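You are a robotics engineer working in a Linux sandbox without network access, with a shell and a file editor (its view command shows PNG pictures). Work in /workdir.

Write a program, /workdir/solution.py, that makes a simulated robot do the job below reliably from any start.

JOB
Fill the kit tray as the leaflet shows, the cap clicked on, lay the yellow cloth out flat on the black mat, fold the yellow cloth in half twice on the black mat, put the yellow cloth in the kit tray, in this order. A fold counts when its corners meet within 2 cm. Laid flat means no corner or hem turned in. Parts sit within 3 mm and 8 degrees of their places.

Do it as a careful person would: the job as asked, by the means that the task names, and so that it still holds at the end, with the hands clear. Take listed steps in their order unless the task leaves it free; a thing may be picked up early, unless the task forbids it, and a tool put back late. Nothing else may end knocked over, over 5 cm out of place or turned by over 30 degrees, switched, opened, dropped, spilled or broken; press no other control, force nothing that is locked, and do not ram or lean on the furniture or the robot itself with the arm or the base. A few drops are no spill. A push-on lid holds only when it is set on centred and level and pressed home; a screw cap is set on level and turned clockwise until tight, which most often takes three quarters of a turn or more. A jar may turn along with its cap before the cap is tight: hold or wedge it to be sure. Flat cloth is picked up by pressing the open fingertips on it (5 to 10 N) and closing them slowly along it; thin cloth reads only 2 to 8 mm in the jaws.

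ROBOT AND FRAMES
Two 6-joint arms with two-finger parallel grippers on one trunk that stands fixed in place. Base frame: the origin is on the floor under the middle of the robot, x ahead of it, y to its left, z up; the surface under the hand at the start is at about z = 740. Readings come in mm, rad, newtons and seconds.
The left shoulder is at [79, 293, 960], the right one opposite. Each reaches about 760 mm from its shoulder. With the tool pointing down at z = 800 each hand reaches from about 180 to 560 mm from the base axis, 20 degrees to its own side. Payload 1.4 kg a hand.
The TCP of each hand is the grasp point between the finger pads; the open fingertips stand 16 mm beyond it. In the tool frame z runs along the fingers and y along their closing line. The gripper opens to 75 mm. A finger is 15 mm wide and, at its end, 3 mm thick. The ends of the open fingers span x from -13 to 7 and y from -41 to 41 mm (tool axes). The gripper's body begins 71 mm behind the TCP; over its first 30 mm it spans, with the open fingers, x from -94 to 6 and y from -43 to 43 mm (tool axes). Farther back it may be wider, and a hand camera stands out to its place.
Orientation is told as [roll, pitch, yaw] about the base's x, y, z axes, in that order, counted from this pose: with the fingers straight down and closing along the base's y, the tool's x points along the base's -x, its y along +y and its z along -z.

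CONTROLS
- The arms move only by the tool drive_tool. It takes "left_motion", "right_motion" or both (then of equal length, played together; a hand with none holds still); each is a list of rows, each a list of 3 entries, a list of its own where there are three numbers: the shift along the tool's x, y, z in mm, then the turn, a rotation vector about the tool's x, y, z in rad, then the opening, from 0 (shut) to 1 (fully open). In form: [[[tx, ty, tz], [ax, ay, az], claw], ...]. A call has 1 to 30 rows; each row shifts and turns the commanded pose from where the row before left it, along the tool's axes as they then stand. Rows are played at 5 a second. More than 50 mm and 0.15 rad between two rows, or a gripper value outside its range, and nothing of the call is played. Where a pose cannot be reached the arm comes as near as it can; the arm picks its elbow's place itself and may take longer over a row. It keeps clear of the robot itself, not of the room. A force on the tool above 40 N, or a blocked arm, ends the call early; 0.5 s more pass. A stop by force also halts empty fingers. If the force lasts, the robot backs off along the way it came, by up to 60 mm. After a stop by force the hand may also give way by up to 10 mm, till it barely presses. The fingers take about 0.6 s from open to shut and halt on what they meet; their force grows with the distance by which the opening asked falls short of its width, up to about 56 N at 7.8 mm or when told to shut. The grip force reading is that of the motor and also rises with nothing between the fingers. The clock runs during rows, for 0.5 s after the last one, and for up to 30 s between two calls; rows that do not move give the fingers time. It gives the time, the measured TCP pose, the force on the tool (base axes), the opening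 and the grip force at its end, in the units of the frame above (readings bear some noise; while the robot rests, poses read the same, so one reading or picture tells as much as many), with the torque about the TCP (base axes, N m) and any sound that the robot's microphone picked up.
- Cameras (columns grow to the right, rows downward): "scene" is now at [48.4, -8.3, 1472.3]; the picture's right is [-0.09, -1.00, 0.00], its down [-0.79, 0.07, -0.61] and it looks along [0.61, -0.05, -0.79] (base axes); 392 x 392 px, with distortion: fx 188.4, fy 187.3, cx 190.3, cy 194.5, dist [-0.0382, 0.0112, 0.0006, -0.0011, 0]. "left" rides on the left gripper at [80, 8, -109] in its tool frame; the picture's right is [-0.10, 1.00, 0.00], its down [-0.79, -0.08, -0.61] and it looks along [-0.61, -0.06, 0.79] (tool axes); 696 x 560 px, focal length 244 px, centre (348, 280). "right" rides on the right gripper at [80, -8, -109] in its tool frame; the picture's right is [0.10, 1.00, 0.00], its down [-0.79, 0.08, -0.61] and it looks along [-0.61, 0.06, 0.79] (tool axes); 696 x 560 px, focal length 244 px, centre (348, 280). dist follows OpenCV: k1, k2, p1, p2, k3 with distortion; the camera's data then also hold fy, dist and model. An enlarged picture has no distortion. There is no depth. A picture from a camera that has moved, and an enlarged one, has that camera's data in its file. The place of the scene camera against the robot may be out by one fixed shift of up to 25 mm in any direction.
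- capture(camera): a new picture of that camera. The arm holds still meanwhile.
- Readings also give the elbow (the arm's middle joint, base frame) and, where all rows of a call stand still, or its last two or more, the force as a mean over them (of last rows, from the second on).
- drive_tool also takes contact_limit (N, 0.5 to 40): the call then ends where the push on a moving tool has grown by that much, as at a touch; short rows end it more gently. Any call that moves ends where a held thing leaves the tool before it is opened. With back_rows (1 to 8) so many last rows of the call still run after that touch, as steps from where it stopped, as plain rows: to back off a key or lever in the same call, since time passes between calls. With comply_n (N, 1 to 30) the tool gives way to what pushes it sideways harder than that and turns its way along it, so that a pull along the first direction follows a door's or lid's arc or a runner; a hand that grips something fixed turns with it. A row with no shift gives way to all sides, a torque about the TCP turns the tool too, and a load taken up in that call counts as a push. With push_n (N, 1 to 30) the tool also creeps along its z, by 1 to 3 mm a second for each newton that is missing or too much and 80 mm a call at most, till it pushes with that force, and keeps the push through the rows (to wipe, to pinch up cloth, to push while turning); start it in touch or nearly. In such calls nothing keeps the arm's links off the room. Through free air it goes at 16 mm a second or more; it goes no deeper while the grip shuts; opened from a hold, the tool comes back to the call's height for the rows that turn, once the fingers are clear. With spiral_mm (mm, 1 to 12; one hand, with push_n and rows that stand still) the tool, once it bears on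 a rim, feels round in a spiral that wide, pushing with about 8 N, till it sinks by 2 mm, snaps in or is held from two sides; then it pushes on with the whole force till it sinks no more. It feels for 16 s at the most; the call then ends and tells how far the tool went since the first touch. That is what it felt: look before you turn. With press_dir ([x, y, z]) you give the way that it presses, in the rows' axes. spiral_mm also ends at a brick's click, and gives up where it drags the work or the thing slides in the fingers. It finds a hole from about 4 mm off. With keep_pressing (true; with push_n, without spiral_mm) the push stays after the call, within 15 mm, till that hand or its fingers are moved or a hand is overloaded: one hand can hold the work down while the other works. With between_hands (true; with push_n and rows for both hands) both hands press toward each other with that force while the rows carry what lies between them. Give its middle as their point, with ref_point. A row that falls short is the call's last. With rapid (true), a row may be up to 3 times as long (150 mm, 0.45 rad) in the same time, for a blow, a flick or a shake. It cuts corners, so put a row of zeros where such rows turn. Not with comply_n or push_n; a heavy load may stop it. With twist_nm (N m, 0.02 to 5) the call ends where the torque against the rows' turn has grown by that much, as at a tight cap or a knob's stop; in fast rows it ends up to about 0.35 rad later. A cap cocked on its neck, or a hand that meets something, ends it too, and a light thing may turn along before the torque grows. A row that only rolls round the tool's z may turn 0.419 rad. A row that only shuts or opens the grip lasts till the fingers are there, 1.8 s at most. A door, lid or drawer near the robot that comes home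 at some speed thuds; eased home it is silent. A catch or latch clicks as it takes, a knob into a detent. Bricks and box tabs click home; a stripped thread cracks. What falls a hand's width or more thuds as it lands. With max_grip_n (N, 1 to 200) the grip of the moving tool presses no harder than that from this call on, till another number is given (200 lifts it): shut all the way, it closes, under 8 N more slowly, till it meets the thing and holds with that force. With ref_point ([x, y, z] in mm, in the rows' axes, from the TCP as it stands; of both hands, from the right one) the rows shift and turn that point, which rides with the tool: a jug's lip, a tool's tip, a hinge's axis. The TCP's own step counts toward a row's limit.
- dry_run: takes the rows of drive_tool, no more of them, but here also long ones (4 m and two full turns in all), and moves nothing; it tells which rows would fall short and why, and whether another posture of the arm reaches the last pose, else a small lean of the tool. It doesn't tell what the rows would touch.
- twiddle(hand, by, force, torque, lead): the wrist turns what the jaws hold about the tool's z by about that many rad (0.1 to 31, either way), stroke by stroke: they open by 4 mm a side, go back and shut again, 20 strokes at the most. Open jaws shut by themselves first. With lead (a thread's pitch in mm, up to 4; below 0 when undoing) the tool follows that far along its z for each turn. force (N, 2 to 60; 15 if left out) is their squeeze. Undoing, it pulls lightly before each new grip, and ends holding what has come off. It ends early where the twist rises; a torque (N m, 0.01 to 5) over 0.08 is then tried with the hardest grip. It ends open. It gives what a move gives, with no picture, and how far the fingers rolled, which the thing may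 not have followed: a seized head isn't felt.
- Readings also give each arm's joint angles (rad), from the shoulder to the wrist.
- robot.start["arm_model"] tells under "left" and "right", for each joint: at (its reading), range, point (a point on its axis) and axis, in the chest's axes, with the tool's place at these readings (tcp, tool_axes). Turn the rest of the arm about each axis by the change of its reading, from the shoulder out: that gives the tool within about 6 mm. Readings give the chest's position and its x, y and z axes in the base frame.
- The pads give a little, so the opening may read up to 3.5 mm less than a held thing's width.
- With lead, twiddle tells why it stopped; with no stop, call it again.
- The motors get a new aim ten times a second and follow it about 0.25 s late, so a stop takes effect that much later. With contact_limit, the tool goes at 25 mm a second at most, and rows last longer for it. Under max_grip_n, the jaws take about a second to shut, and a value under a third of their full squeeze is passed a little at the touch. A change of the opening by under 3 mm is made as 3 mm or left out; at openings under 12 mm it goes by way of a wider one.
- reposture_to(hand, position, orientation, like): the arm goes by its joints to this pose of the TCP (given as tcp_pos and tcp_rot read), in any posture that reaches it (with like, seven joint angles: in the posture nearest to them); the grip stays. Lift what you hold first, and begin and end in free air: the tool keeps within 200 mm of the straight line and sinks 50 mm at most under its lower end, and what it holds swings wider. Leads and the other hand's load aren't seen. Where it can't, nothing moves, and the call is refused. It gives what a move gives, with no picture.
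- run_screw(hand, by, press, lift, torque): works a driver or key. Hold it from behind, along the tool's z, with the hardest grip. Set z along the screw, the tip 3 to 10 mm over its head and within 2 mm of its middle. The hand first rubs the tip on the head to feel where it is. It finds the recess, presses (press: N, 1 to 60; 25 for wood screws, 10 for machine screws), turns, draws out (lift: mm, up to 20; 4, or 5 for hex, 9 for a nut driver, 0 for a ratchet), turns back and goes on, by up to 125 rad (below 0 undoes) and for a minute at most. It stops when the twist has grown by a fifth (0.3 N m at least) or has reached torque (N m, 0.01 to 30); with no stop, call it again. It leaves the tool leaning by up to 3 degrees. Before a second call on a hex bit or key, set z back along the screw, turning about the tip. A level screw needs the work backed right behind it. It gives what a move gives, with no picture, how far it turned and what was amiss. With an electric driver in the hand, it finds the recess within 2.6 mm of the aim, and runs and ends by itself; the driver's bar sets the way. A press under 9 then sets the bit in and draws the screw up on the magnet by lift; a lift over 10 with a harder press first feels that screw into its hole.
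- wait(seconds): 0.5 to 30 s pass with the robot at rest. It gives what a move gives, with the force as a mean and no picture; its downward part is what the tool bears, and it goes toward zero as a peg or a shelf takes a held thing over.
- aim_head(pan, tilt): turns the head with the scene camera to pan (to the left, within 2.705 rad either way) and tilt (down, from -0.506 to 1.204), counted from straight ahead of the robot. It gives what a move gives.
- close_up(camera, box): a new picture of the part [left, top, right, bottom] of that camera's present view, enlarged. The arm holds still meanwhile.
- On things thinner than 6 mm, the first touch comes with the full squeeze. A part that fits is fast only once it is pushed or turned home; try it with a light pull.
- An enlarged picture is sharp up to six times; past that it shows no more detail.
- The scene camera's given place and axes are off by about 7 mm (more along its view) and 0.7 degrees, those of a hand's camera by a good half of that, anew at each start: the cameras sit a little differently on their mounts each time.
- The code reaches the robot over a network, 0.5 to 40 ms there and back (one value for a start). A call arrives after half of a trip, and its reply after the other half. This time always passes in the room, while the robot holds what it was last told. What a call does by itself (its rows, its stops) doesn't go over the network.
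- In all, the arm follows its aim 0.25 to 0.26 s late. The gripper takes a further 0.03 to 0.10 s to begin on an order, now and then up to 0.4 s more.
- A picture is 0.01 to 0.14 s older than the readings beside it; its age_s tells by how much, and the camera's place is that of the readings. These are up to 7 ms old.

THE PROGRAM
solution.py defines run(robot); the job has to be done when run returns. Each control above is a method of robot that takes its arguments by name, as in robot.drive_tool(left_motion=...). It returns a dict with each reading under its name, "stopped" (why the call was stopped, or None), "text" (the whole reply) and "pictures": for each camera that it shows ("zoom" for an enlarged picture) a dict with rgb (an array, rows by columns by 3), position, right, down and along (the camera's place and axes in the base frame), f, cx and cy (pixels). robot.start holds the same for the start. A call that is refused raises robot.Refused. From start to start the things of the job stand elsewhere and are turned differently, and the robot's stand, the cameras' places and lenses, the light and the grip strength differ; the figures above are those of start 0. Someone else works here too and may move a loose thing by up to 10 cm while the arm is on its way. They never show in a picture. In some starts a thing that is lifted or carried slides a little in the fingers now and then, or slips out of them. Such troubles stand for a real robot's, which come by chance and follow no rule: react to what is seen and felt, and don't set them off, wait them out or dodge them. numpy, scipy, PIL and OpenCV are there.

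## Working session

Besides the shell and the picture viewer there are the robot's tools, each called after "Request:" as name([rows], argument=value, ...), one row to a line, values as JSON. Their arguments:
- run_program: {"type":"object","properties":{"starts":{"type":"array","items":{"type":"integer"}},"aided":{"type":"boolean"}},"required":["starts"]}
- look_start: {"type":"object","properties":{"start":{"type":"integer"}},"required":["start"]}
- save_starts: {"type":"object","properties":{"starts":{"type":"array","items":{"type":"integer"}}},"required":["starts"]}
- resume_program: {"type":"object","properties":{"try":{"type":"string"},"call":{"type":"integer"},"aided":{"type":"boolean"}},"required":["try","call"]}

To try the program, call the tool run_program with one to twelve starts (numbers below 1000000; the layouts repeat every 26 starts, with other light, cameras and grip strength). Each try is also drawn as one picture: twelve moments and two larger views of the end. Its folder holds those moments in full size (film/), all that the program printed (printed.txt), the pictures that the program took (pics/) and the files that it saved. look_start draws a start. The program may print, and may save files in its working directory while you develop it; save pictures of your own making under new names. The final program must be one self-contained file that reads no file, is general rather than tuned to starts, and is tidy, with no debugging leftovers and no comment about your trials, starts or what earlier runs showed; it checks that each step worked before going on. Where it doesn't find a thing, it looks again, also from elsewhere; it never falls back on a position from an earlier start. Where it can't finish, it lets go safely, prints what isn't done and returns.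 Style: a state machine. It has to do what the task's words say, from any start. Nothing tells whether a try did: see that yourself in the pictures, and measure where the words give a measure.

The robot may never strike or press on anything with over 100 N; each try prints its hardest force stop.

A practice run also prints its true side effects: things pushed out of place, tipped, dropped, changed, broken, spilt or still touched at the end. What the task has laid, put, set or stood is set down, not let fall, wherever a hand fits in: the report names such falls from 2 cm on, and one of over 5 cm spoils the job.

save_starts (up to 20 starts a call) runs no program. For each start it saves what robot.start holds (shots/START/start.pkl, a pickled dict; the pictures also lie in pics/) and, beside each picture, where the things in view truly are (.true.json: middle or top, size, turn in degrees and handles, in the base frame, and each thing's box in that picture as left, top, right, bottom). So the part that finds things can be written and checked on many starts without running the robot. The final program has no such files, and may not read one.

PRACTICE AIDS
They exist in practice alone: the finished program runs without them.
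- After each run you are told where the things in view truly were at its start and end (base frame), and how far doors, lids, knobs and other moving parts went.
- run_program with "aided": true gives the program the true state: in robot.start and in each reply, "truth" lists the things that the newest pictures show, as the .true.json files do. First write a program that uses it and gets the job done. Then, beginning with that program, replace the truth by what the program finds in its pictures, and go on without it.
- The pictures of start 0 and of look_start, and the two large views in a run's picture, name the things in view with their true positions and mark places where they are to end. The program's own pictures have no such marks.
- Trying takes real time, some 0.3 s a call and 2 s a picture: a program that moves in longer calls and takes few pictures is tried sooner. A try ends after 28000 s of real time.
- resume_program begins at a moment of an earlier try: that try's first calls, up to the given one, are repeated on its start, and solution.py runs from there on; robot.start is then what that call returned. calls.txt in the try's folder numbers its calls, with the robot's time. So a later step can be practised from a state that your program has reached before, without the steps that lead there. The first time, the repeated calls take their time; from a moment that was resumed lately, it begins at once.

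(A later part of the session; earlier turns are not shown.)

```bash
cd /workdir; mkdir -p dev; cat > dev/core0.py <<'E'
import numpy as np, time, os, pickle, cv2
from scipy.spatial.transform import Rotation as Rot
R0=np.diag([-1.,1,-1])
def rod(v):
    return cv2.Rodrigues(np.asarray(v,float))[0]
def logr(R):
    return Rot.from_matrix(R).as_rotvec()
def Rz(a): return rod([0,0,a])
def tool(yaw,tilt=0,roll=0): return Rz(yaw)@rod([0,-tilt,0])@rod([roll,0,0])@R0
class Kin:
    def __init__(s,m,chest=(0,0,960)):
        k=[i for i,a in enumerate(m['axis']) if any(a)]
        s.k=k
        s.ax=np.array(m['axis'])[k]; s.ax/=np.linalg.norm(s.ax,axis=1)[:,None]
        s.pt=np.array(m['point'])[k]+chest; s.q0=np.array(m['at'])[k]; s.lim=np.array(m['range'])[k]
        s.tcp=np.array(m['tcp'])+chest; s.R=Rot.from_matrix(np.array(m['tool_axes']).T).as_matrix()
    def fk(s,q,jac=False):
        R=np.eye(3);t=np.zeros(3);A=[];P=[]
        for a,p,d in zip(s.ax,s.pt,q-s.q0):
            A.append(R@a);P.append(R@p+t)
            r=rod(a*d); t=t+R@(p-r@p);R=R@r
        p=R@s.tcp+t
        if jac:
            A=np.array(A);P=np.array(P)
            return p,R@s.R,np.vstack([np.cross(A,p-P).T,A.T]),P
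        return p,R@s.R
    def ik(s,p,R,q=None):
        q=s.q0.copy() if q is None else q.copy()
        w=np.array([1,1,1,200,200,200.])
        for i in range(40):
            pp,RR,J,_=s.fk(q,True)
            e=np.r_[p-pp,cv2.Rodrigues(R@RR.T)[0].ravel()]*w
            if np.abs(e).max()<.05: return q
            J=J*w[:,None]
            d=np.linalg.solve(J.T@J+20*np.eye(6),J.T@e)
            q=np.clip(q+d/max(1,np.abs(d).max()/.4),s.lim[:,0],s.lim[:,1])
        return None
class Bot:
    def __init__(s,robot):
        s.r=robot; st=robot.start; s.last=st
        s.kin={h:Kin(st['arm_model'][h]) for h in('left','right')}
        s.cmd={h:s.read(h) for h in('left','right')}
        s.claw={h:st[h+'_finger_gap']/75 for h in('left','right')}
    def read(s,h):
        return np.array(s.last[h+'_tcp_pos']),Rot.from_euler('xyz',s.last[h+'_tcp_rot']).as_matrix()@R0
    def q(s,h): return np.array(s.last[h+'_joint angles'])[s.kin[h].k]
    def rows(s,h,path,claw=None):
        p,R=s.cmd[h];out=[]
        for i,(pp,RR) in enumerate(path):
            c=s.claw[h] if claw is None else (claw[i] if hasattr(claw,'__len__') else claw)
            out.append([(R.T@(pp-p)).tolist(),logr(R.T@RR).tolist(),float(c)]);p,R=pp,RR
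        s.cmd[h]=(p,R);s.claw[h]=c
        return out
    def line(s,h,p,R,step=30,turn=.12,n=None):
        p0,Ra=s.cmd[h];w=logr(Ra.T@R);p=np.array(p,float)
        n=n or int(max(1,np.ceil(np.linalg.norm(p-p0)/step),np.ceil(np.linalg.norm(w)/turn)))
        return [(p0+(p-p0)*k/n,Ra@rod(w*k/n)) for k in range(1,n+1)]
    def play(s,paths,claws={},**kw):
        n=len(next(iter(paths.values())))
        for a in range(0,n,30):
            m={h+'_motion':s.rows(h,p[a:a+30],(claws.get(h)[a:a+30] if hasattr(claws.get(h),'__len__') else claws.get(h))) for h,p in paths.items()}
            s.last=s.r.drive_tool(**m,**kw)
            if s.last['stopped']:
                for h in paths: s.cmd[h]=s.read(h)
                break
        return s.last
    def go(s,h,p,R,claw=None,step=30,n=None,**kw):
        return s.play({h:s.line(h,p,R,step,n=n)},{h:claw},**kw)
    def goq(s,h,q):
        k=s.kin[h];q0=k.ik(*s.cmd[h],s.q(h));n=1
        while True:
            path=[k.fk(q0+(q-q0)*i/n) for i in range(n+1)]
            if all(np.linalg.norm(a[0]-b[0])<40 and np.linalg.norm(logr(a[1].T@b[1]))<.14 for a,b in zip(path,path[1:])): break
            n+=1
        return s.play({h:path[1:]+[path[-1]]})
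def proj(pic,P):
    d=np.asarray(P,float)-pic['position']
    z=d@pic['along']
    return np.stack([pic['cx']+pic['f']*(d@pic['right'])/z,pic['cy']+pic['f']*(d@pic['down'])/z],-1),z
E
cat > dev/cal.py <<'E'
def run(robot):
    b=Bot(robot);rng=np.random.default_rng(1)
    mat=[t for t in robot.start['truth'] if t['name']=='black mat'][0]
    c=np.array(mat['top']);M=Rz(np.radians(mat['yaw']))
    C=np.array([c+M@[a*175,d*155,0] for a,d in[(1,1),(1,-1),(-1,-1),(-1,1)]])
    data=[]
    park={'left':(np.array([200,480,1000.]),tool(.9)),'right':(np.array([200,-480,1000.]),tool(-.9))}
    for h in park: b.goq(h,b.kin[h].ik(*park[h]))
    for h,sg in(('left',1),('right',-1)):
        pic=robot.start['pictures'][h];p0=np.array(robot.start[h+'_tcp_pos']);Ra=Rot.from_euler('xyz',robot.start[h+'_tcp_rot']).as_matrix()@R0
        cp=Ra.T@(pic['position']-p0);cR=Ra.T@np.array([pic['right'],pic['down'],pic['along']]).T
        n=0
        while n<30:
            p=np.array([rng.uniform(260,620),c[1]+rng.uniform(-300,300),rng.uniform(880,1060)])
            rad=np.arctan2(p[1]-300*sg,p[0]-60)
            R=tool(rad+rng.uniform(-1.2,1.2),rng.uniform(-.3,.8),rng.uniform(-.3,.3))
            v=dict(position=p+R@cp,right=R@cR[:,0],down=R@cR[:,1],along=R@cR[:,2],f=243.9,cx=348,cy=280)
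            uv,z=proj(v,C)
            if v['position'][2]<900 or (z<50).any() or uv.min()<10 or uv[:,0].max()>686 or uv[:,1].max()>350: continue
            q=b.kin[h].ik(p,R)
            if q is None or (q<b.kin[h].lim[:,0]+.08).any() or (q>b.kin[h].lim[:,1]-.08).any() or q[2]<.4: continue
            r=b.goq(h,q);n+=1
            pic=robot.capture(camera=h)['pictures'][h]
            data.append(dict(h=h,q=b.q(h),cmd=b.cmd[h],read=b.read(h),pic=pic,F=r[h+'_contact_force'],stopped=r['stopped']))
        b.goq(h,b.kin[h].ik(*park[h]))
    pickle.dump(dict(data=data,C=C,start=robot.start),open('cal.pkl','wb'))
E
cat dev/core0.py dev/cal.py > solution.py
```

```text
(no output)
```

Request:
run_program(starts=[14,12], aided=true)

```text
start 14: the program ran to its end; ended at 133 s after 124 calls; force stops 0; side effects: none; picture: runs/006_start14/film.png
truly, at the start (base frame, mm): screen spray middle [640.0, -219.0, 784.0], turned -47.0 degrees; dust brush middle [585.0, -173.0, 776.0], turned 101.0 degrees; swab tube middle [591.0, -88.0, 773.0], turned 122.0 degrees; spray cap middle [489.0, -113.0, 753.0], turned 57.0 degrees; yellow cloth middle [362.0, 198.0, 759.0], its own corners [[320.0, 298.0, 741.0], [368.0, 220.0, 741.0], [449.0, 172.0, 757.0], [278.0, 156.0, 741.0]], 30% lying open; black mat top [422.0, -135.0, 740.0], turned -90.0 degrees; kit tray top [545.0, 154.0, 744.0], turned -90.0 degrees; kit tray middle [545.0, 185.0, 755.0], turned -90.0 degrees; thumb nut middle [555.0, -355.0, 745.0], turned -90.0 degrees; thumb nut middle [607.0, -355.0, 745.0], turned -90.0 degrees; face plate middle [635.0, -470.0, 755.0], turned -90.0 degrees; panel rest middle [635.0, -470.0, 746.0], turned -90.0 degrees
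truly, at the end (base frame, mm): screen spray middle [640.0, -219.0, 784.0], turned -47.0 degrees; dust brush middle [585.0, -173.0, 776.0], turned 101.0 degrees; swab tube middle [591.0, -88.0, 773.0], turned 122.0 degrees; spray cap middle [489.0, -113.0, 753.0], turned 57.0 degrees; yellow cloth middle [362.0, 198.0, 759.0], its own corners [[320.0, 298.0, 741.0], [368.0, 220.0, 741.0], [449.0, 172.0, 757.0], [278.0, 156.0, 741.0]], 30% lying open; black mat top [422.0, -135.0, 740.0], turned -90.0 degrees; kit tray top [545.0, 154.0, 744.0], turned -90.0 degrees

start 12: the program ran to its end; ended at 134 s after 124 calls; force stops 0; side effects: none; picture: runs/006_start12/film.png
truly, at the start (base frame, mm): screen spray middle [649.0, -163.0, 784.0], turned -98.0 degrees; dust brush middle [632.0, -79.0, 776.0], turned 135.0 degrees; swab tube middle [649.0, 9.0, 773.0], turned -146.0 degrees; spray cap middle [415.0, -130.0, 753.0], turned 46.0 degrees; yellow cloth middle [341.0, 195.0, 759.0], its own corners [[353.0, 307.0, 741.0], [361.0, 215.0, 741.0], [421.0, 116.0, 741.0], [245.0, 197.0, 741.0]], 32% lying open; black mat top [422.0, -135.0, 740.0], turned -90.0 degrees; kit tray top [545.0, 154.0, 744.0], turned -90.0 degrees; kit tray middle [545.0, 185.0, 755.0], turned -90.0 degrees; thumb nut middle [555.0, -355.0, 745.0], turned -90.0 degrees; thumb nut middle [607.0, -355.0, 745.0], turned -90.0 degrees
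truly, at the end (base frame, mm): screen spray middle [649.0, -163.0, 784.0], turned -98.0 degrees; dust brush middle [632.0, -79.0, 776.0], turned 135.0 degrees; swab tube middle [649.0, 9.0, 773.0], turned -146.0 degrees; spray cap middle [415.0, -130.0, 753.0], turned 46.0 degrees; yellow cloth middle [341.0, 195.0, 759.0], its own corners [[353.0, 307.0, 741.0], [361.0, 215.0, 741.0], [421.0, 116.0, 741.0], [245.0, 197.0, 741.0]], 32% lying open; black mat top [422.0, -135.0, 740.0], turned -90.0 degrees; kit tray top [545.0, 154.0, 744.0], turned -90.0 degrees
```

```bash
cd /workdir; cat > tools/v1.py <<'E'
import sys; sys.path.insert(0,'dev')
from core0 import *
D=pickle.load(open('runs/006_start14/cal.pkl','rb'))
ims=[]
for d in D['data'][:3]+D['data'][30:33]:
    im=d['pic']['rgb'].copy();uv,_=proj(d['pic'],D['C'])
    cv2.polylines(im,[np.int32(uv*16)],True,(255,0,0),1,cv2.LINE_AA,4);ims.append(im)
cv2.imwrite('view/a.png',np.vstack([np.hstack(ims[:3]),np.hstack(ims[3:])])[...,::-1])
for d in D['data'][::6]: print(d['h'],np.round(d['read'][0]-d['cmd'][0],1),np.round(logr(d['read'][1]@d['cmd'][1].T),3),d['F'])
E
python3 tools/v1.py
```

```text
left [-2.1  2.1 -4.6] [0.012 0.019 0.011] [0.2, 1.7, -1.4]
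left [0.4 1.3 1.4] [ 0.003 -0.015 -0.008] [-4.5, 0.7, -1.3]
left [ 0.2 -1.1  3.4] [-0.013  0.006  0.007] [-1.4, 3.3, -0.6]
left [ 0.6  0.9 -2.1] [ 0.01   0.005 -0.002] [2.5, -1.8, 0.7]
left [ 1.4  2.  -5.9] [0.012 0.007 0.001] [0.9, -0.6, -1.2]
right [-1.8 -2.5  0.6] [-0.002  0.    -0.007] [-0.4, -0.4, 0.5]
right [1.5 0.5 2.9] [ 0.001 -0.01   0.009] [0.7, -0.2, 2.2]
right [-3.1 -2.   1.4] [ 0.004  0.007 -0.004] [-3.7, -2.8, -1.9]
right [-0.7 -0.4 -2.9] [-0.002  0.011  0.   ] [1.0, 0.6, -0.3]
right [-1.1 -0.1 -1.3] [0.003 0.003 0.   ] [-1.7, -1.8, -3.5]
```

View /workdir/view/a.png

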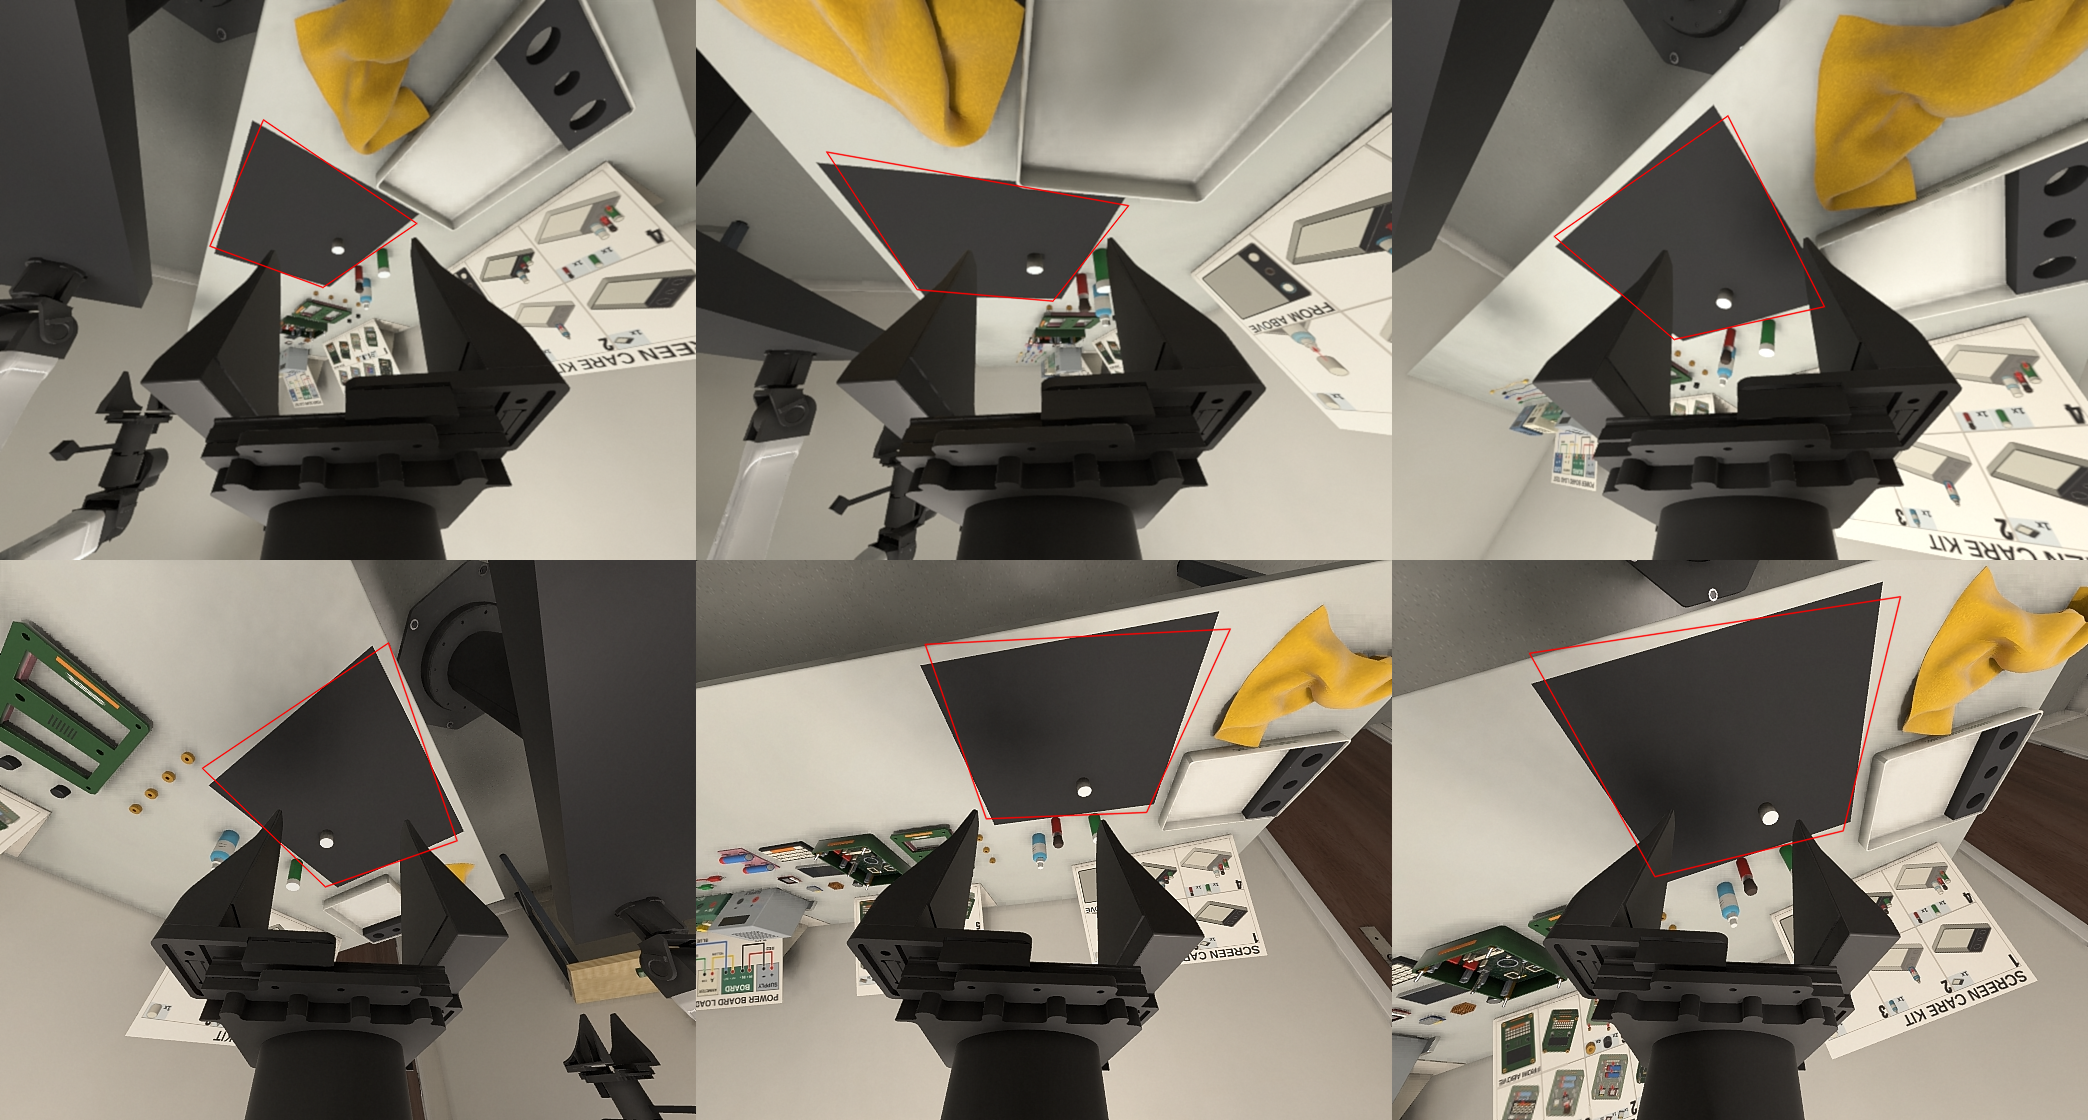

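```bash
cd /workdir; cat > tools/cal1.py <<'E'
import sys; sys.path.insert(0,'dev')
from core0 import *
from scipy.optimize import least_squares
from scipy.ndimage import map_coordinates, gaussian_filter1d
def gmask(h):
    m=np.zeros((560,696),np.uint8)
    P=np.array([[270,235],[295,240],[295,370],[390,370],[395,235],[420,225],[530,330],[585,385],[520,560],[200,560],[125,385],[200,310]])
    if h=='right': P[:,0]=696-P[:,0]
    cv2.fillPoly(m,[P],1);return m>0
def view(pos,R,f=243.9): return dict(position=pos,right=R[:,0],down=R[:,1],along=R[:,2],f=f,cx=347.5,cy=279.5)
def edges(pic,v,C,reach,mask):
    g=pic['rgb'].astype(float).mean(2); sat=pic['rgb'].max(2).astype(float)-pic['rgb'].min(2)
    out=[]
    for i in range(4):
        a,b=C[i],C[(i+1)%4];P=a+(b-a)*np.linspace(.03,.97,40)[:,None]
        uv,_=proj(v,P);d=uv[-1]-uv[0];n=np.array([d[1],-d[0]])/np.linalg.norm(d)
        if n@(uv[0]-proj(v,C.mean(0))[0])<0:n=-n
        s=np.arange(-reach-4,reach+4.1,.25)
        for u in uv:
            xy=u+s[:,None]*n
            I=map_coordinates(g,xy.T[::-1],order=1,mode='nearest');G=gaussian_filter1d(I,3,order=1)
            ok=(I[:-24]<90)&(I[24:]>120)
            G[:12]=0;G[-12:]=0;G[12:-12]*=ok
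            k=G.argmax()
            if G[k]<3: continue
            x,y=np.round(xy[k]).astype(int)
            if not(3<x<692 and 3<y<556) or mask[y,x]: continue
            lo,hi=I[k-12],I[k+12]; kk=k-12+np.sum((hi-I[k-12:k+12])/(hi-lo))-.5
            out.append((i,*(u+np.interp(kk,np.arange(len(s)),s)*n)))
    return np.array(out)
def resid(v,C,E):
    uv,_=proj(v,C);a=uv[E[:,0].astype(int)];b=uv[(E[:,0].astype(int)+1)%4];d=b-a;d/=np.linalg.norm(d,axis=1)[:,None]
    e=E[:,1:]-a;return e[:,0]*d[:,1]-e[:,1]*d[:,0]
if __name__=='__main__':
  for run in sys.argv[1:]:
    D=pickle.load(open(f'{run}/cal.pkl','rb'));C=D['C'];res=[]
    for d in D['data']:
        pic=d['pic'];Rc=np.array([pic['right'],pic['down'],pic['along']]).T;p,R=d['read']
        def V(x): return view(p+R@x[:3]+R@rod(x[3:])@R.T@(pic['position']-p),R@rod(x[3:])@R.T@Rc)
        x=np.zeros(6)
        for reach,fs in((35,6),(20,3),(8,1),(3,.4)):
            E=edges(pic,V(x),C,reach,gmask(d['h']))
            x=least_squares(lambda x:np.r_[resid(V(x),C,E),x[:3]*.02,x[3:]*2],x,loss='cauchy',f_scale=fs,x_scale=[1,1,1,.003,.003,.003]).x
        r=resid(V(x),C,E);E=E[np.abs(r)<.7]
        d['x']=x;d['E']=E;d['camR']=R.T@Rc;d['camp']=R.T@(pic['position']-p);del d['pic']
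        if len(res)%4==0: print(d['h'],np.round(d['q'],2),np.round(x[:3],1),np.round(np.degrees(x[3:]),1),np.bincount(E[:,0].astype(int),minlength=4),round(np.median(np.abs(r)),2))
        res.append(d)
    pickle.dump(dict(data=res,C=C,model=D['start']['arm_model']),open(f'{run}/cal2.pkl','wb'))
E
python3 tools/cal1.py runs/006_start14 runs/006_start12
```

```text
left [ 0.41 -0.02  1.72  1.11  1.36 -0.37] [-9.5  5.6  4.1] [-0.3 -0.   4.6] [22 40 40 38] 0.1
left [ 0.56  0.17  1.74  1.01  1.58 -0.61] [-9.1  5.   5.7] [-0.2 -0.2  4.6] [26 11 31 14] 0.07
left [ 0.4   0.34  1.66  0.84  0.92 -0.79] [-9.2  6.6  6.1] [-0.2  0.2  4.5] [32 40 39 33] 0.1
left [0.94 0.41 1.48 1.01 1.79 0.7 ] [-9.4  3.3  6.9] [-0.6 -0.6  4.8] [28 40 31 20] 0.06
left [ 0.65 -0.03  2.02  0.8   1.19 -0.61] [-8.2  5.   7.1] [-0.6  0.2  4.8] [20 40 40 36] 0.07
left [ 0.38  0.5   1.13  1.15  1.36 -1.  ] [-11.6   3.3   5.3] [-0.3  0.2  5. ] [18 32 40 32] 0.09
left [ 0.48  0.04  1.64  1.04  1.2  -0.51] [-9.3  4.6  5.8] [-0.5  0.   4.8] [40 40 40 37] 0.07
left [ 0.43  0.67  1.1   1.27  1.24 -0.45] [-10.1   6.1   5.7] [-0.4 -0.1  4.7] [22 40 40 25] 0.05
right [0.24 0.17 1.83 0.99 1.39 0.47] [ 4.   2.6 -3.9] [-0.6  0.1  5.7] [22 40 40 16] 0.08
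right [-0.39  0.13  2.07  1.    1.31  0.03] [ 1.9  5.1 -4. ] [-1.  -0.2  5.5] [38 37 39 21] 0.09
right [ 0.18  0.04  2.03  0.94  1.52 -1.06] [ 7.7  7.9 -1.5] [-0.5 -0.8  5.7] [40 19 28 13] 0.09
right [ 0.53  0.42  1.31  1.31  1.82 -0.81] [ 7.9  6.8 -1.8] [-0.9 -0.3  5.5] [40 40 21 31] 0.06
right [-0.13  0.06  1.76  1.26  1.47 -0.11] [ 4.9  4.1 -3.2] [-0.9 -0.1  5.6] [40 40 40 21] 0.07
right [ 0.1  -0.1   1.97  1.08  1.38 -0.36] [ 6.5  3.5 -4.2] [-0.7 -0.2  5.9] [40 40 21 21] 0.09
right [-0.04 -0.14  1.81  1.43  1.44 -0.93] [ 8.2  5.4 -3.6] [-0.7 -0.6  5.9] [40 25 25 16] 0.09
left [ 0.41 -0.02  1.72  1.1   1.35 -0.38] [-9.5 -5.8  0.5] [-0.6 -3.6 -1.1] [26 40 30 40] 0.13
left [ 0.57  0.18  1.74  1.01  1.58 -0.6 ] [-10.5  -3.9   2.2] [-1.  -3.4 -2. ] [20 21 32 25] 0.11
left [ 0.4   0.34  1.66  0.84  0.92 -0.79] [-10.6  -4.8   2.3] [-1.7 -2.6  0.2] [39 40 37 37] 0.12
left [0.94 0.41 1.48 1.01 1.79 0.71] [-1.  -9.6  3.5] [ 2.3 -1.8 -2.6] [32 40 30 24] 0.08
left [ 0.59  0.5   1.    1.37  1.28 -0.82] [-14.2  -7.    4.7] [-2.  -2.8 -0.7] [33 39 40 39] 0.11
left [ 0.87  0.45  1.51  0.92  1.37 -0.53] [-13.   -8.5   7.2] [-1.3 -3.  -1.1] [20 39 19 39] 0.06
left [ 0.5  -0.09  2.21  0.51  1.11 -0.72] [-12.9  -5.5   0.4] [-1.8 -2.9 -0.2] [38 40 27 37] 0.09
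left [ 0.53 -0.1   1.93  1.03  1.26 -1.15] [-14.1  -2.6   1.6] [-2.9 -2.2 -0.9] [23 40 28 40] 0.11
right [0.24 0.18 1.82 1.   1.39 0.48] [ 0.5 -1.  -0.8] [ 0.1 -2.3 -4.4] [28 40 37 21] 0.07
right [-0.39  0.14  2.07  1.    1.31  0.03] [-0.3 -4.  -0.3] [-0.  -2.3 -4.6] [40 40 40 20] 0.09
right [ 0.18  0.04  2.04  0.93  1.52 -1.06] [-5.1 -0.3 -2.5] [ 2.2 -1.  -4. ] [40 18 26 18] 0.06
right [ 0.53  0.43  1.31  1.31  1.82 -0.81] [-8.4 -0.3 -4.2] [ 2.  -0.8 -3.6] [40 35 23 33] 0.06
right [-0.12  0.06  1.78  1.26  1.47 -0.1 ] [-0.7 -2.9 -0.8] [ 0.5 -2.4 -4.2] [40 40 40 18] 0.06
right [ 0.11 -0.1   1.97  1.07  1.38 -0.35] [-2.6 -1.7 -2.4] [ 1.3 -2.  -4.2] [40 40 25 28] 0.07
right [-0.04 -0.14  1.8   1.44  1.44 -0.93] [-2.3 -2.8 -2.4] [ 2.  -1.3 -4. ] [40 24 30 16] 0.07
```

```bash
cd /workdir; cat > tools/cal2.py <<'E'
import sys; sys.path.insert(0,'dev'); sys.path.insert(0,'tools')
from cal1 import *
np.set_printoptions(linewidth=200,suppress=True)
def grav(k,q):
    p,R,J,P=k.fk(q,True);A=J[3:].T
    ms=[(1,(P[1]+P[2])/2,1.2),(2,(P[2]+P[3])/2,1.0),(3,P[3],.45),(4,P[4],.4),(5,p+R@[-25,0,-100],.8)]
    return np.array([sum(m*9.81e-3*A[j]@np.cross(c-P[j],[0,0,-1]) for l,c,m in ms if l>=j) for j in range(6)])
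for run in sys.argv[1:]:
  D=pickle.load(open(f'{run}/cal2.pkl','rb'));C=D['C']
  for h in('left','right'):
    k=Kin(D['model'][h]);ds=[d for d in D['data'] if d['h']==h]
    for d in ds:
        d['qq']=k.ik(*d['read'],d['q']);d['g']=grav(k,d['qq']);d['lag']=k.ik(*d['cmd'],d['q'])-d['qq']
        p,R=d['read'];d['T']=(p+R@d['x'][:3],R@rod(d['x'][3:]))
    print(run,h,'camp sd',np.std([d['camp'] for d in ds],0).round(2),np.mean([d['camp'] for d in ds],0).round(2))
    def model(x,d):
        q=d['qq']+x[:6]+x[12:18]*d['g']+x[18:24]*np.tanh(d['g']/.05)+x[24:30]*d['lag']
        p,R=k.fk(q);R=rod(x[33:36])@R
        p=rod(x[33:36])@(p-[400,0,800])+[400,0,800]
        return p+R@x[6:9]+x[30:33],R@rod(x[9:12])
    for name,idx in(('off+cam',list(range(12))),('+grav',list(range(18))),('+lag',list(range(18))+list(range(24,30))),('+base',list(range(18))+list(range(30,36))),('all',list(range(36)))):
        def full(y): x=np.zeros(36);x[idx]=y;return x
        pri=np.r_[[.05]*6,[4]*3,[.01]*3,[.01]*6,[.01]*6,[1]*6,[10]*3,[.02]*3]
        def f(y,raw=False):
            x=full(y);o=[]
            for d in ds:
                p,R=model(x,d);o.append(np.r_[d['T'][0]-p,logr(R.T@d['T'][1])*300])
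            return np.array(o) if raw else np.r_[np.ravel(o),x/pri*.5]
        y=least_squares(f,np.zeros(len(idx)),x_scale=pri[idx]).x;x=full(y);o=f(y,True)
        print('  ',name,'rms mm',o[:,:3].std(0).round(2),'deg',np.degrees(o[:,3:].std(0)/300).round(2))
        if name in('+grav','+base','all'): print('      off',np.degrees(x[:6]).round(1),'cam',x[6:9].round(1),np.degrees(x[9:12]).round(1),'grav',np.degrees(x[12:18]).round(2),'\n      bl',np.degrees(x[18:24]).round(2),'lag',x[24:30].round(2),'base',x[30:33].round(1),np.degrees(x[33:]).round(2))
E
python3 tools/cal2.py runs/006_start14 runs/006_start12
```

```text
runs/006_start14 left camp sd [0.18 0.3  0.2 ] [  80.7     7.69 -108.77]
   off+cam rms mm [1.42 0.95 1.17] deg [0.27 0.16 0.23]
   +grav rms mm [1.37 0.94 1.18] deg [0.25 0.15 0.23]
      off [ 0.3 -0.  -1.8 -0.   0.5 -4.4] cam [-8.5  1.9  5.6] [-0.  -0.3  0.1] grav [ 0.    0.04  0.25  0.39 -0.07  0.04] 
      bl [0. 0. 0. 0. 0. 0.] lag [0. 0. 0. 0. 0. 0.] base [0. 0. 0.] [0. 0. 0.]
   +lag rms mm [1.34 0.8  1.08] deg [0.24 0.15 0.19]
   +base rms mm [1.3  0.95 1.04] deg [0.23 0.08 0.21]
      off [ 0.1  0.7 -1.2 -0.3  0.2 -4.4] cam [-7.5  1.8  6.2] [ 0.1 -0.2  0.1] grav [0.   0.05 0.23 0.47 1.17 0.48] 
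      bl [0. 0. 0. 0. 0. 0.] lag [0. 0. 0. 0. 0. 0.] base [ 3.7 -2.7  8.9] [-0.31 -1.12 -0.06]
   all rms mm [1.28 0.72 0.93] deg [0.21 0.08 0.16]
      off [ 0.   0.8 -1.6 -0.2  0.2 -4.5] cam [-7.9  2.   6.3] [ 0.2 -0.2  0.1] grav [-0.    0.07  0.27  0.26  0.05 -0.02] 
      bl [ 0.    0.03 -0.06  0.05  0.14  0.03] lag [-0.58 -0.1   0.04 -0.02 -0.14 -0.14] base [ 3.3 -2.7  9.8] [-0.35 -1.28 -0.04]
runs/006_start14 right camp sd [0.15 0.19 0.13] [  80.04   -7.8  -109.45]
   off+cam rms mm [1.12 0.77 0.56] deg [0.2  0.11 0.12]
   +grav rms mm [0.91 0.79 0.51] deg [0.18 0.14 0.11]
      off [-0.8 -0.3 -1.4  0.2 -0.6  4.8] cam [ 4.1  1.  -2.4] [-0.4 -0.2  0.2] grav [-0.    0.02  0.28  0.34  0.28 -0.04] 
      bl [0. 0. 0. 0. 0. 0.] lag [0. 0. 0. 0. 0. 0.] base [0. 0. 0.] [0. 0. 0.]
   +lag rms mm [0.86 0.51 0.5 ] deg [0.18 0.12 0.08]
   +base rms mm [0.46 0.62 0.53] deg [0.07 0.11 0.12]
      off [-0.5 -0.2 -0.5  0.3 -0.6  5.2] cam [ 4.5  2.2 -2.7] [-0.3  0.   0.2] grav [ 0.    0.04  0.09  0.6   1.23 -0.46] 
      bl [0. 0. 0. 0. 0. 0.] lag [0. 0. 0. 0. 0. 0.] base [ 1.8 -1.8  1.6] [ 0.11 -0.52  0.18]
   all rms mm [0.35 0.38 0.5 ] deg [0.07 0.09 0.07]
      off [-0.6 -0.  -0.3  0.3 -0.6  5.2] cam [ 4.6  2.2 -2.2] [-0.3 -0.   0.2] grav [-0.    0.03  0.06  0.38  0.55 -0.02] 
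      bl [-0.   -0.   -0.01  0.11  0.06 -0.  ] lag [-0.54 -0.02 -0.03 -0.06 -0.18 -0.06] base [ 1.7 -1.7  2.6] [ 0.11 -0.59  0.16]
runs/006_start12 left camp sd [0.37 0.19 0.19] [  80.46    8.23 -108.4 ]
   off+cam rms mm [4.08 2.46 3.65] deg [0.73 0.3  0.71]
   +grav rms mm [3.95 2.34 2.03] deg [0.72 0.41 0.71]
      off [ 0.2 -4.4  7.2 -4.2 -1.1  2.1] cam [-5.6 -2.   5. ] [-0.6  0.  -0.1] grav [-0.    0.2  -0.68  0.46  1.35  0.36] 
      bl [0. 0. 0. 0. 0. 0.] lag [0. 0. 0. 0. 0. 0.] base [0. 0. 0.] [0. 0. 0.]
   +lag rms mm [3.8  2.2  2.12] deg [0.72 0.43 0.71]
   +base rms mm [3.79 0.95 1.33] deg [0.69 0.2  0.68]
      off [-0.3  0.4  2.6 -4.4 -1.6  1.6] cam [-6.4 -0.1  9.9] [-0.2  0.1 -0.1] grav [-0.    0.06 -0.28  0.5   1.68  0.43] 
      bl [0. 0. 0. 0. 0. 0.] lag [0. 0. 0. 0. 0. 0.] base [-10.    5.2  15.7] [-0.2  -1.36  0.3 ]
   all rms mm [3.61 0.76 1.42] deg [0.68 0.2  0.68]
      off [-0.4  0.1  3.3 -4.6 -1.9  1.6] cam [-6.8  0.1 10.3] [-0.3  0.1 -0.1] grav [-0.    0.09 -0.39  0.31  0.11  0.02] 
      bl [-0.    0.    0.13  0.22  0.18  0.07] lag [-0.31 -0.31 -0.17 -0.22 -0.16 -0.1 ] base [-9.5  5.3 16.7] [-0.11 -1.53  0.27]
runs/006_start12 right camp sd [0.14 0.2  0.15] [  80.01   -7.87 -109.45]
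   off+cam rms mm [1.09 1.68 1.77] deg [0.37 0.26 0.12]
   +grav rms mm [1.11 1.79 1.06] deg [0.36 0.26 0.12]
      off [ 0.8 -1.8  3.9 -2.8  0.5 -3. ] cam [-1.  -0.5 -6.3] [ 0.3 -0.7 -0.1] grav [-0.    0.11 -0.33  0.71 -0.66  0.52] 
      bl [0. 0. 0. 0. 0. 0.] lag [0. 0. 0. 0. 0. 0.] base [0. 0. 0.] [0. 0. 0.]
   +lag rms mm [1.14 1.76 1.02] deg [0.36 0.25 0.13]
   +base rms mm [0.41 0.57 0.38] deg [0.06 0.08 0.12]
      off [ 0.3  0.8  1.  -2.5  0.3 -3.6] cam [-1.7 -1.2 -1. ] [ 0.1 -0.2 -0.1] grav [ 0.    0.04 -0.05  0.64  1.27 -0.33] 
      bl [0. 0. 0. 0. 0. 0.] lag [0. 0. 0. 0. 0. 0.] base [-2.3  1.5 11.1] [ 0.03 -1.53 -0.2 ]
   all rms mm [0.36 0.47 0.36] deg [0.06 0.07 0.09]
      off [ 0.3  0.9  1.1 -2.6  0.3 -3.6] cam [-1.6 -1.2 -1.2] [ 0.1 -0.2 -0.1] grav [-0.    0.04 -0.08  0.5   0.85  0.03] 
      bl [-0.    0.04  0.04  0.07  0.06 -0.05] lag [-0.23 -0.04 -0.04 -0.05 -0.1  -0.09] base [-2.4  1.5 11.5] [ 0.05 -1.59 -0.21]
```

```bash
cd /workdir; cat > dev/e1.py <<'E'
def run(robot):
    b=Bot(robot)
    b.goq('left',b.kin['left'].ik(np.array([200,480,1000.]),tool(.9)))
    h='right'
    b.goq(h,b.kin[h].ik(np.array([400,-480,860.]),tool(0,-.3)))
    for c in (1,.5,0):
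        b.go(h,*b.cmd[h],claw=c,n=6)
        print(b.last[h+'_finger_gap'],b.last[h+'_finger_force'])
        robot.capture(camera=h)
        robot.close_up(camera=h,box=[248,200,448,360])
    robot.aim_head(pan=0.3,tilt=.95)
    robot.close_up(camera='scene',box=[120,130,240,250])
E
cat dev/core0.py dev/e1.py > solution.py
```

```text
(no output)
```

Request:
run_program(starts=[14])

```text
start 14: the program ran to its end; ended at 12 s after 13 calls; force stops 0; side effects: none; picture: runs/007_start14/film.png
truly, at the start (base frame, mm): screen spray middle [640.0, -219.0, 784.0], turned -47.0 degrees; dust brush middle [585.0, -173.0, 776.0], turned 101.0 degrees; swab tube middle [591.0, -88.0, 773.0], turned 122.0 degrees; spray cap middle [489.0, -113.0, 753.0], turned 57.0 degrees; yellow cloth middle [362.0, 198.0, 759.0], its own corners [[320.0, 298.0, 741.0], [368.0, 220.0, 741.0], [449.0, 172.0, 757.0], [278.0, 156.0, 741.0]], 30% lying open; black mat top [422.0, -135.0, 740.0], turned -90.0 degrees; kit tray top [545.0, 154.0, 744.0], turned -90.0 degrees; kit tray middle [545.0, 185.0, 755.0], turned -90.0 degrees; thumb nut middle [555.0, -355.0, 745.0], turned -90.0 degrees; thumb nut middle [607.0, -355.0, 745.0], turned -90.0 degrees; face plate middle [635.0, -470.0, 755.0], turned -90.0 degrees; panel rest middle [635.0, -470.0, 746.0], turned -90.0 degrees
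truly, at the end (base frame, mm): screen spray middle [640.0, -219.0, 784.0], turned -47.0 degrees; dust brush middle [585.0, -173.0, 776.0], turned 101.0 degrees; swab tube middle [591.0, -88.0, 773.0], turned 122.0 degrees; spray cap middle [489.0, -113.0, 753.0], turned 57.0 degrees; yellow cloth middle [362.0, 198.0, 759.0], its own corners [[320.0, 298.0, 741.0], [368.0, 220.0, 741.0], [449.0, 172.0, 757.0], [278.0, 156.0, 741.0]], 30% lying open; black mat top [422.0, -135.0, 740.0], turned -90.0 degrees; kit tray top [545.0, 154.0, 744.0], turned -90.0 degrees; thumb nut middle [555.0, -355.0, 745.0], turned -90.0 degrees; face plate middle [635.0, -470.0, 755.0], turned -90.0 degrees; panel rest middle [635.0, -470.0, 746.0], turned -90.0 degrees; thumb nut middle [607.0, -355.0, 745.0], turned -90.0 degrees; terminal case middle [635.0, -645.0, 766.0], turned -90.0 degrees; thumb nut middle [659.0, -355.0, 745.0], turned -90.0 degrees; thumb nut middle [711.0, -355.0, 745.0], turned -90.0 degrees; keyboard unit middle [572.0, -797.0, 745.0], turned -88.0 degrees; encoder knob middle [770.0, -500.0, 747.0], turned -90.0 degrees
75.0 0.2
38.0 0.1
0.0 38.5
```

```bash
cd /workdir; cat > tools/mont.py <<'E'
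import sys,glob,cv2,numpy as np
# usage: mont.py out cols height files...
out,cols,H=sys.argv[1],int(sys.argv[2]),int(sys.argv[3]);ims=[]
for f in sys.argv[4:]:
    im=cv2.imread(f);im=cv2.resize(im,(round(im.shape[1]*H/im.shape[0]),H),interpolation=cv2.INTER_AREA if im.shape[0]>H else cv2.INTER_CUBIC)
    cv2.putText(im,'/'.join(f.split('/')[-1:])[:-4],(4,14),0,.45,(0,0,255),1,cv2.LINE_AA);ims.append(im)
rows=[np.hstack(ims[i:i+cols]) for i in range(0,len(ims),cols)];W=max(r.shape[1] for r in rows)
cv2.imwrite(out,np.vstack([np.pad(r,((0,0),(0,W-r.shape[1]),(0,0))) for r in rows]))
E
d=$(ls -d runs/* | tail -1); ls $d/pics | grep png | tr '\n' ' '; python3 tools/mont.py view/a.png 3 480 $(ls $d/pics/*zoom.png) $(ls $d/pics/00[1-9]*right.png | tail -2)
```

```text
000_left.png 000_right.png 000_scene.png 005_right.png 006_zoom.png 008_right.png 009_zoom.png 011_right.png 012_zoom.png 015_zoom.png 
```

View /workdir/view/a.png

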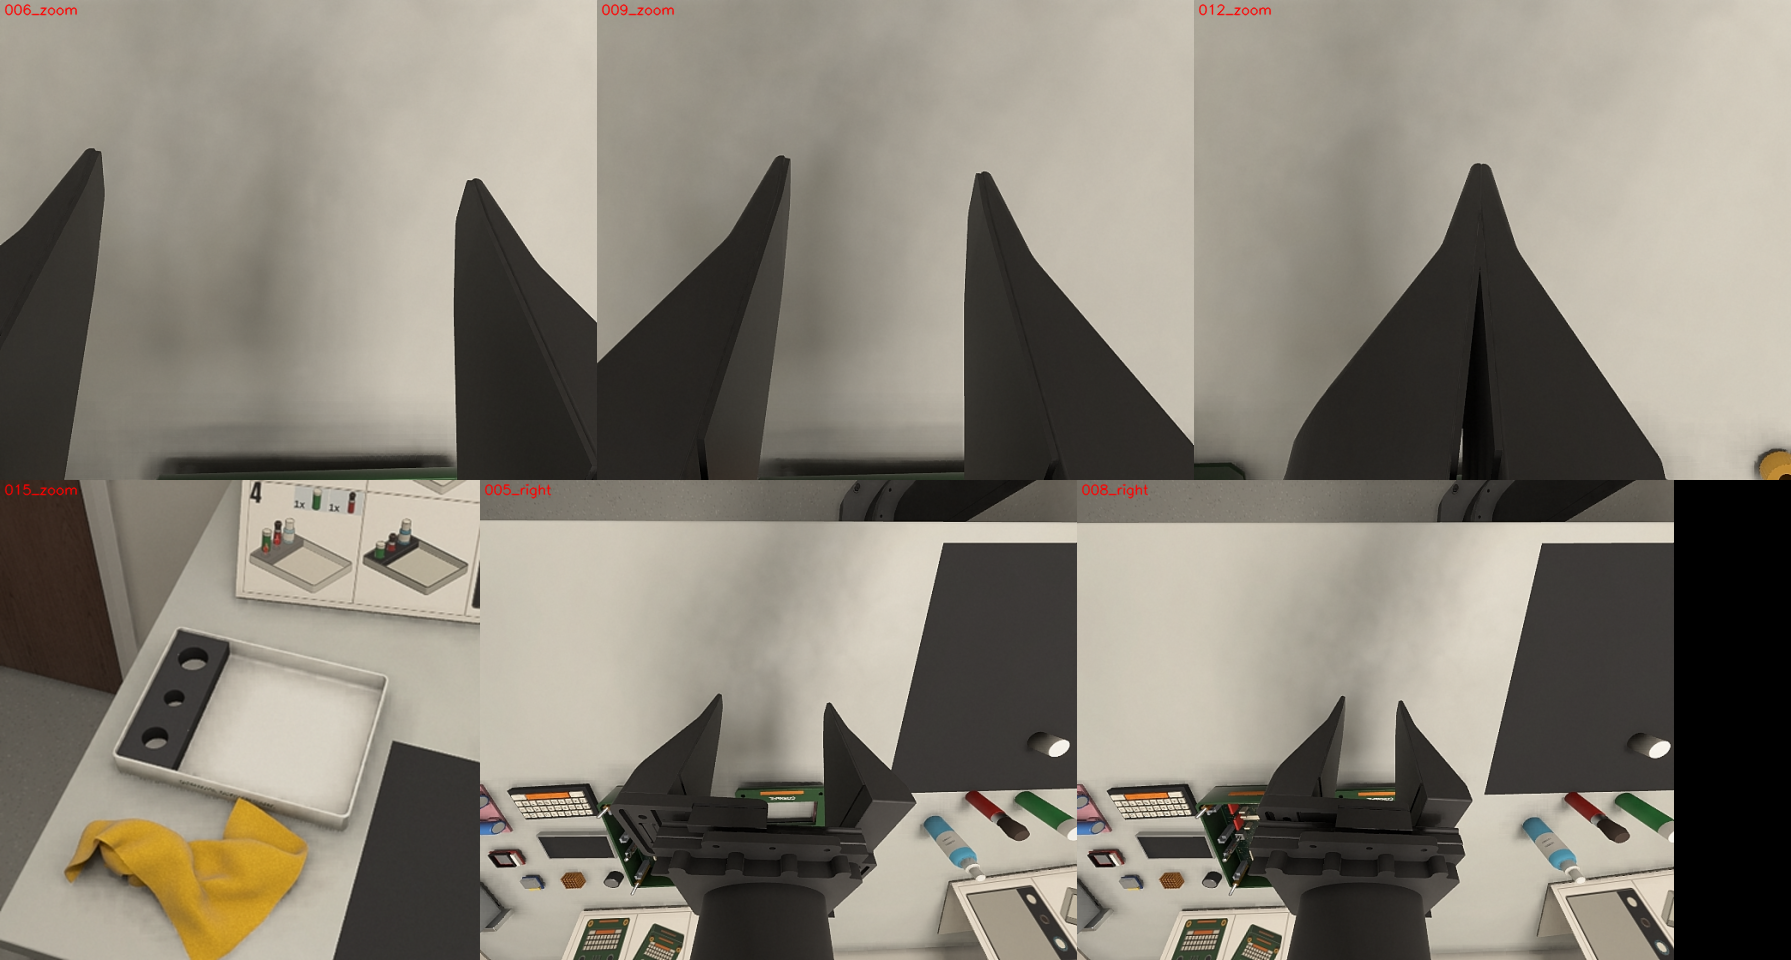

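```bash
cd /workdir; cat > tools/tips.py <<'E'
import sys; sys.path.insert(0,'dev')
from core0 import *
np.set_printoptions(linewidth=200,suppress=True)
M={'left':[],'right':[]};tips={'left':[],'right':[]}
for s in range(26):
    st=pickle.load(open(f'shots/{s}/start.pkl','rb'))
    for h in M:
        pic=st['pictures'][h];p=np.array(st[h+'_tcp_pos']);R=Rot.from_euler('xyz',st[h+'_tcp_rot']).as_matrix()@R0
        Rc=np.array([pic['right'],pic['down'],pic['along']]).T
        M[h].append(np.r_[R.T@(pic['position']-p),(R.T@Rc).T.ravel()])
        g=pic['rgb'].mean(2); tips[h].append(g)
for h in M:
    print(h,np.mean(M[h],0).round(4),np.std(M[h],0).round(4)[:6])
    m=np.mean(M[h],0);Rc=m[3:].reshape(3,3).T
    v=dict(position=m[:3],right=Rc[:,0],down=Rc[:,1],along=Rc[:,2],f=243.9,cx=347.5,cy=279.5)
    g=np.percentile(tips[h],60,axis=0).astype(np.uint8);im=cv2.resize(cv2.cvtColor(g,cv2.COLOR_GRAY2BGR),None,fx=1.3,fy=1.3)
    for P in [[7,38.5,16],[7,-38.5,16],[-13,38.5,16],[-13,-38.5,16],[0,0,0],[6,43,-71],[6,-43,-71],[-94,43,-71],[-94,-43,-71]]:
        u=proj(v,P)[0];print(P,u.round(1),end='; ');cv2.circle(im,tuple(np.int32(u*1.3)),2,(0,0,255),-1)
    print();cv2.imwrite(f'view/{h}.png',im)
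E
python3 tools/tips.py; python3 tools/mont.py view/a.png 2 728 view/left.png view/right.png
```

```text
left [  80.2656    7.8825 -108.3422   -0.0974    0.9953    0.0001   -0.7868   -0.0769   -0.6125   -0.6096   -0.0597    0.7905] [0.5059 0.345  0.31   0.0009 0.0001 0.0011]
[7, 38.5, 16] [412.5 243.4]; [7, -38.5, 16] [282.2 254.5]; [-13, 38.5, 16] [410.4 271.3]; [-13, -38.5, 16] [290.2 280.7]; [0, 0, 0] [347.5 274.8]; [6, 43, -71] [489.  389.7]; [6, -43, -71] [211.5 403.2]; [-94, 43, -71] [442.3 483. ]; [-94, -43, -71] [288.3 487.1]; 
right [  80.134    -7.8611 -109.4937    0.0979    0.9952   -0.       -0.7867    0.0774   -0.6124   -0.6095    0.06      0.7905] [0.1723 0.191  0.1542 0.0009 0.0001 0.0011]
[7, 38.5, 16] [412.4 253.3]; [7, -38.5, 16] [282.8 242.2]; [-13, 38.5, 16] [404.4 279.5]; [-13, -38.5, 16] [284.8 270.1]; [0, 0, 0] [347.5 273.4]; [6, 43, -71] [481.9 399.4]; [6, -43, -71] [207.4 385.8]; [-94, 43, -71] [406.1 484.5]; [-94, -43, -71] [253.1 480.3]; 
```

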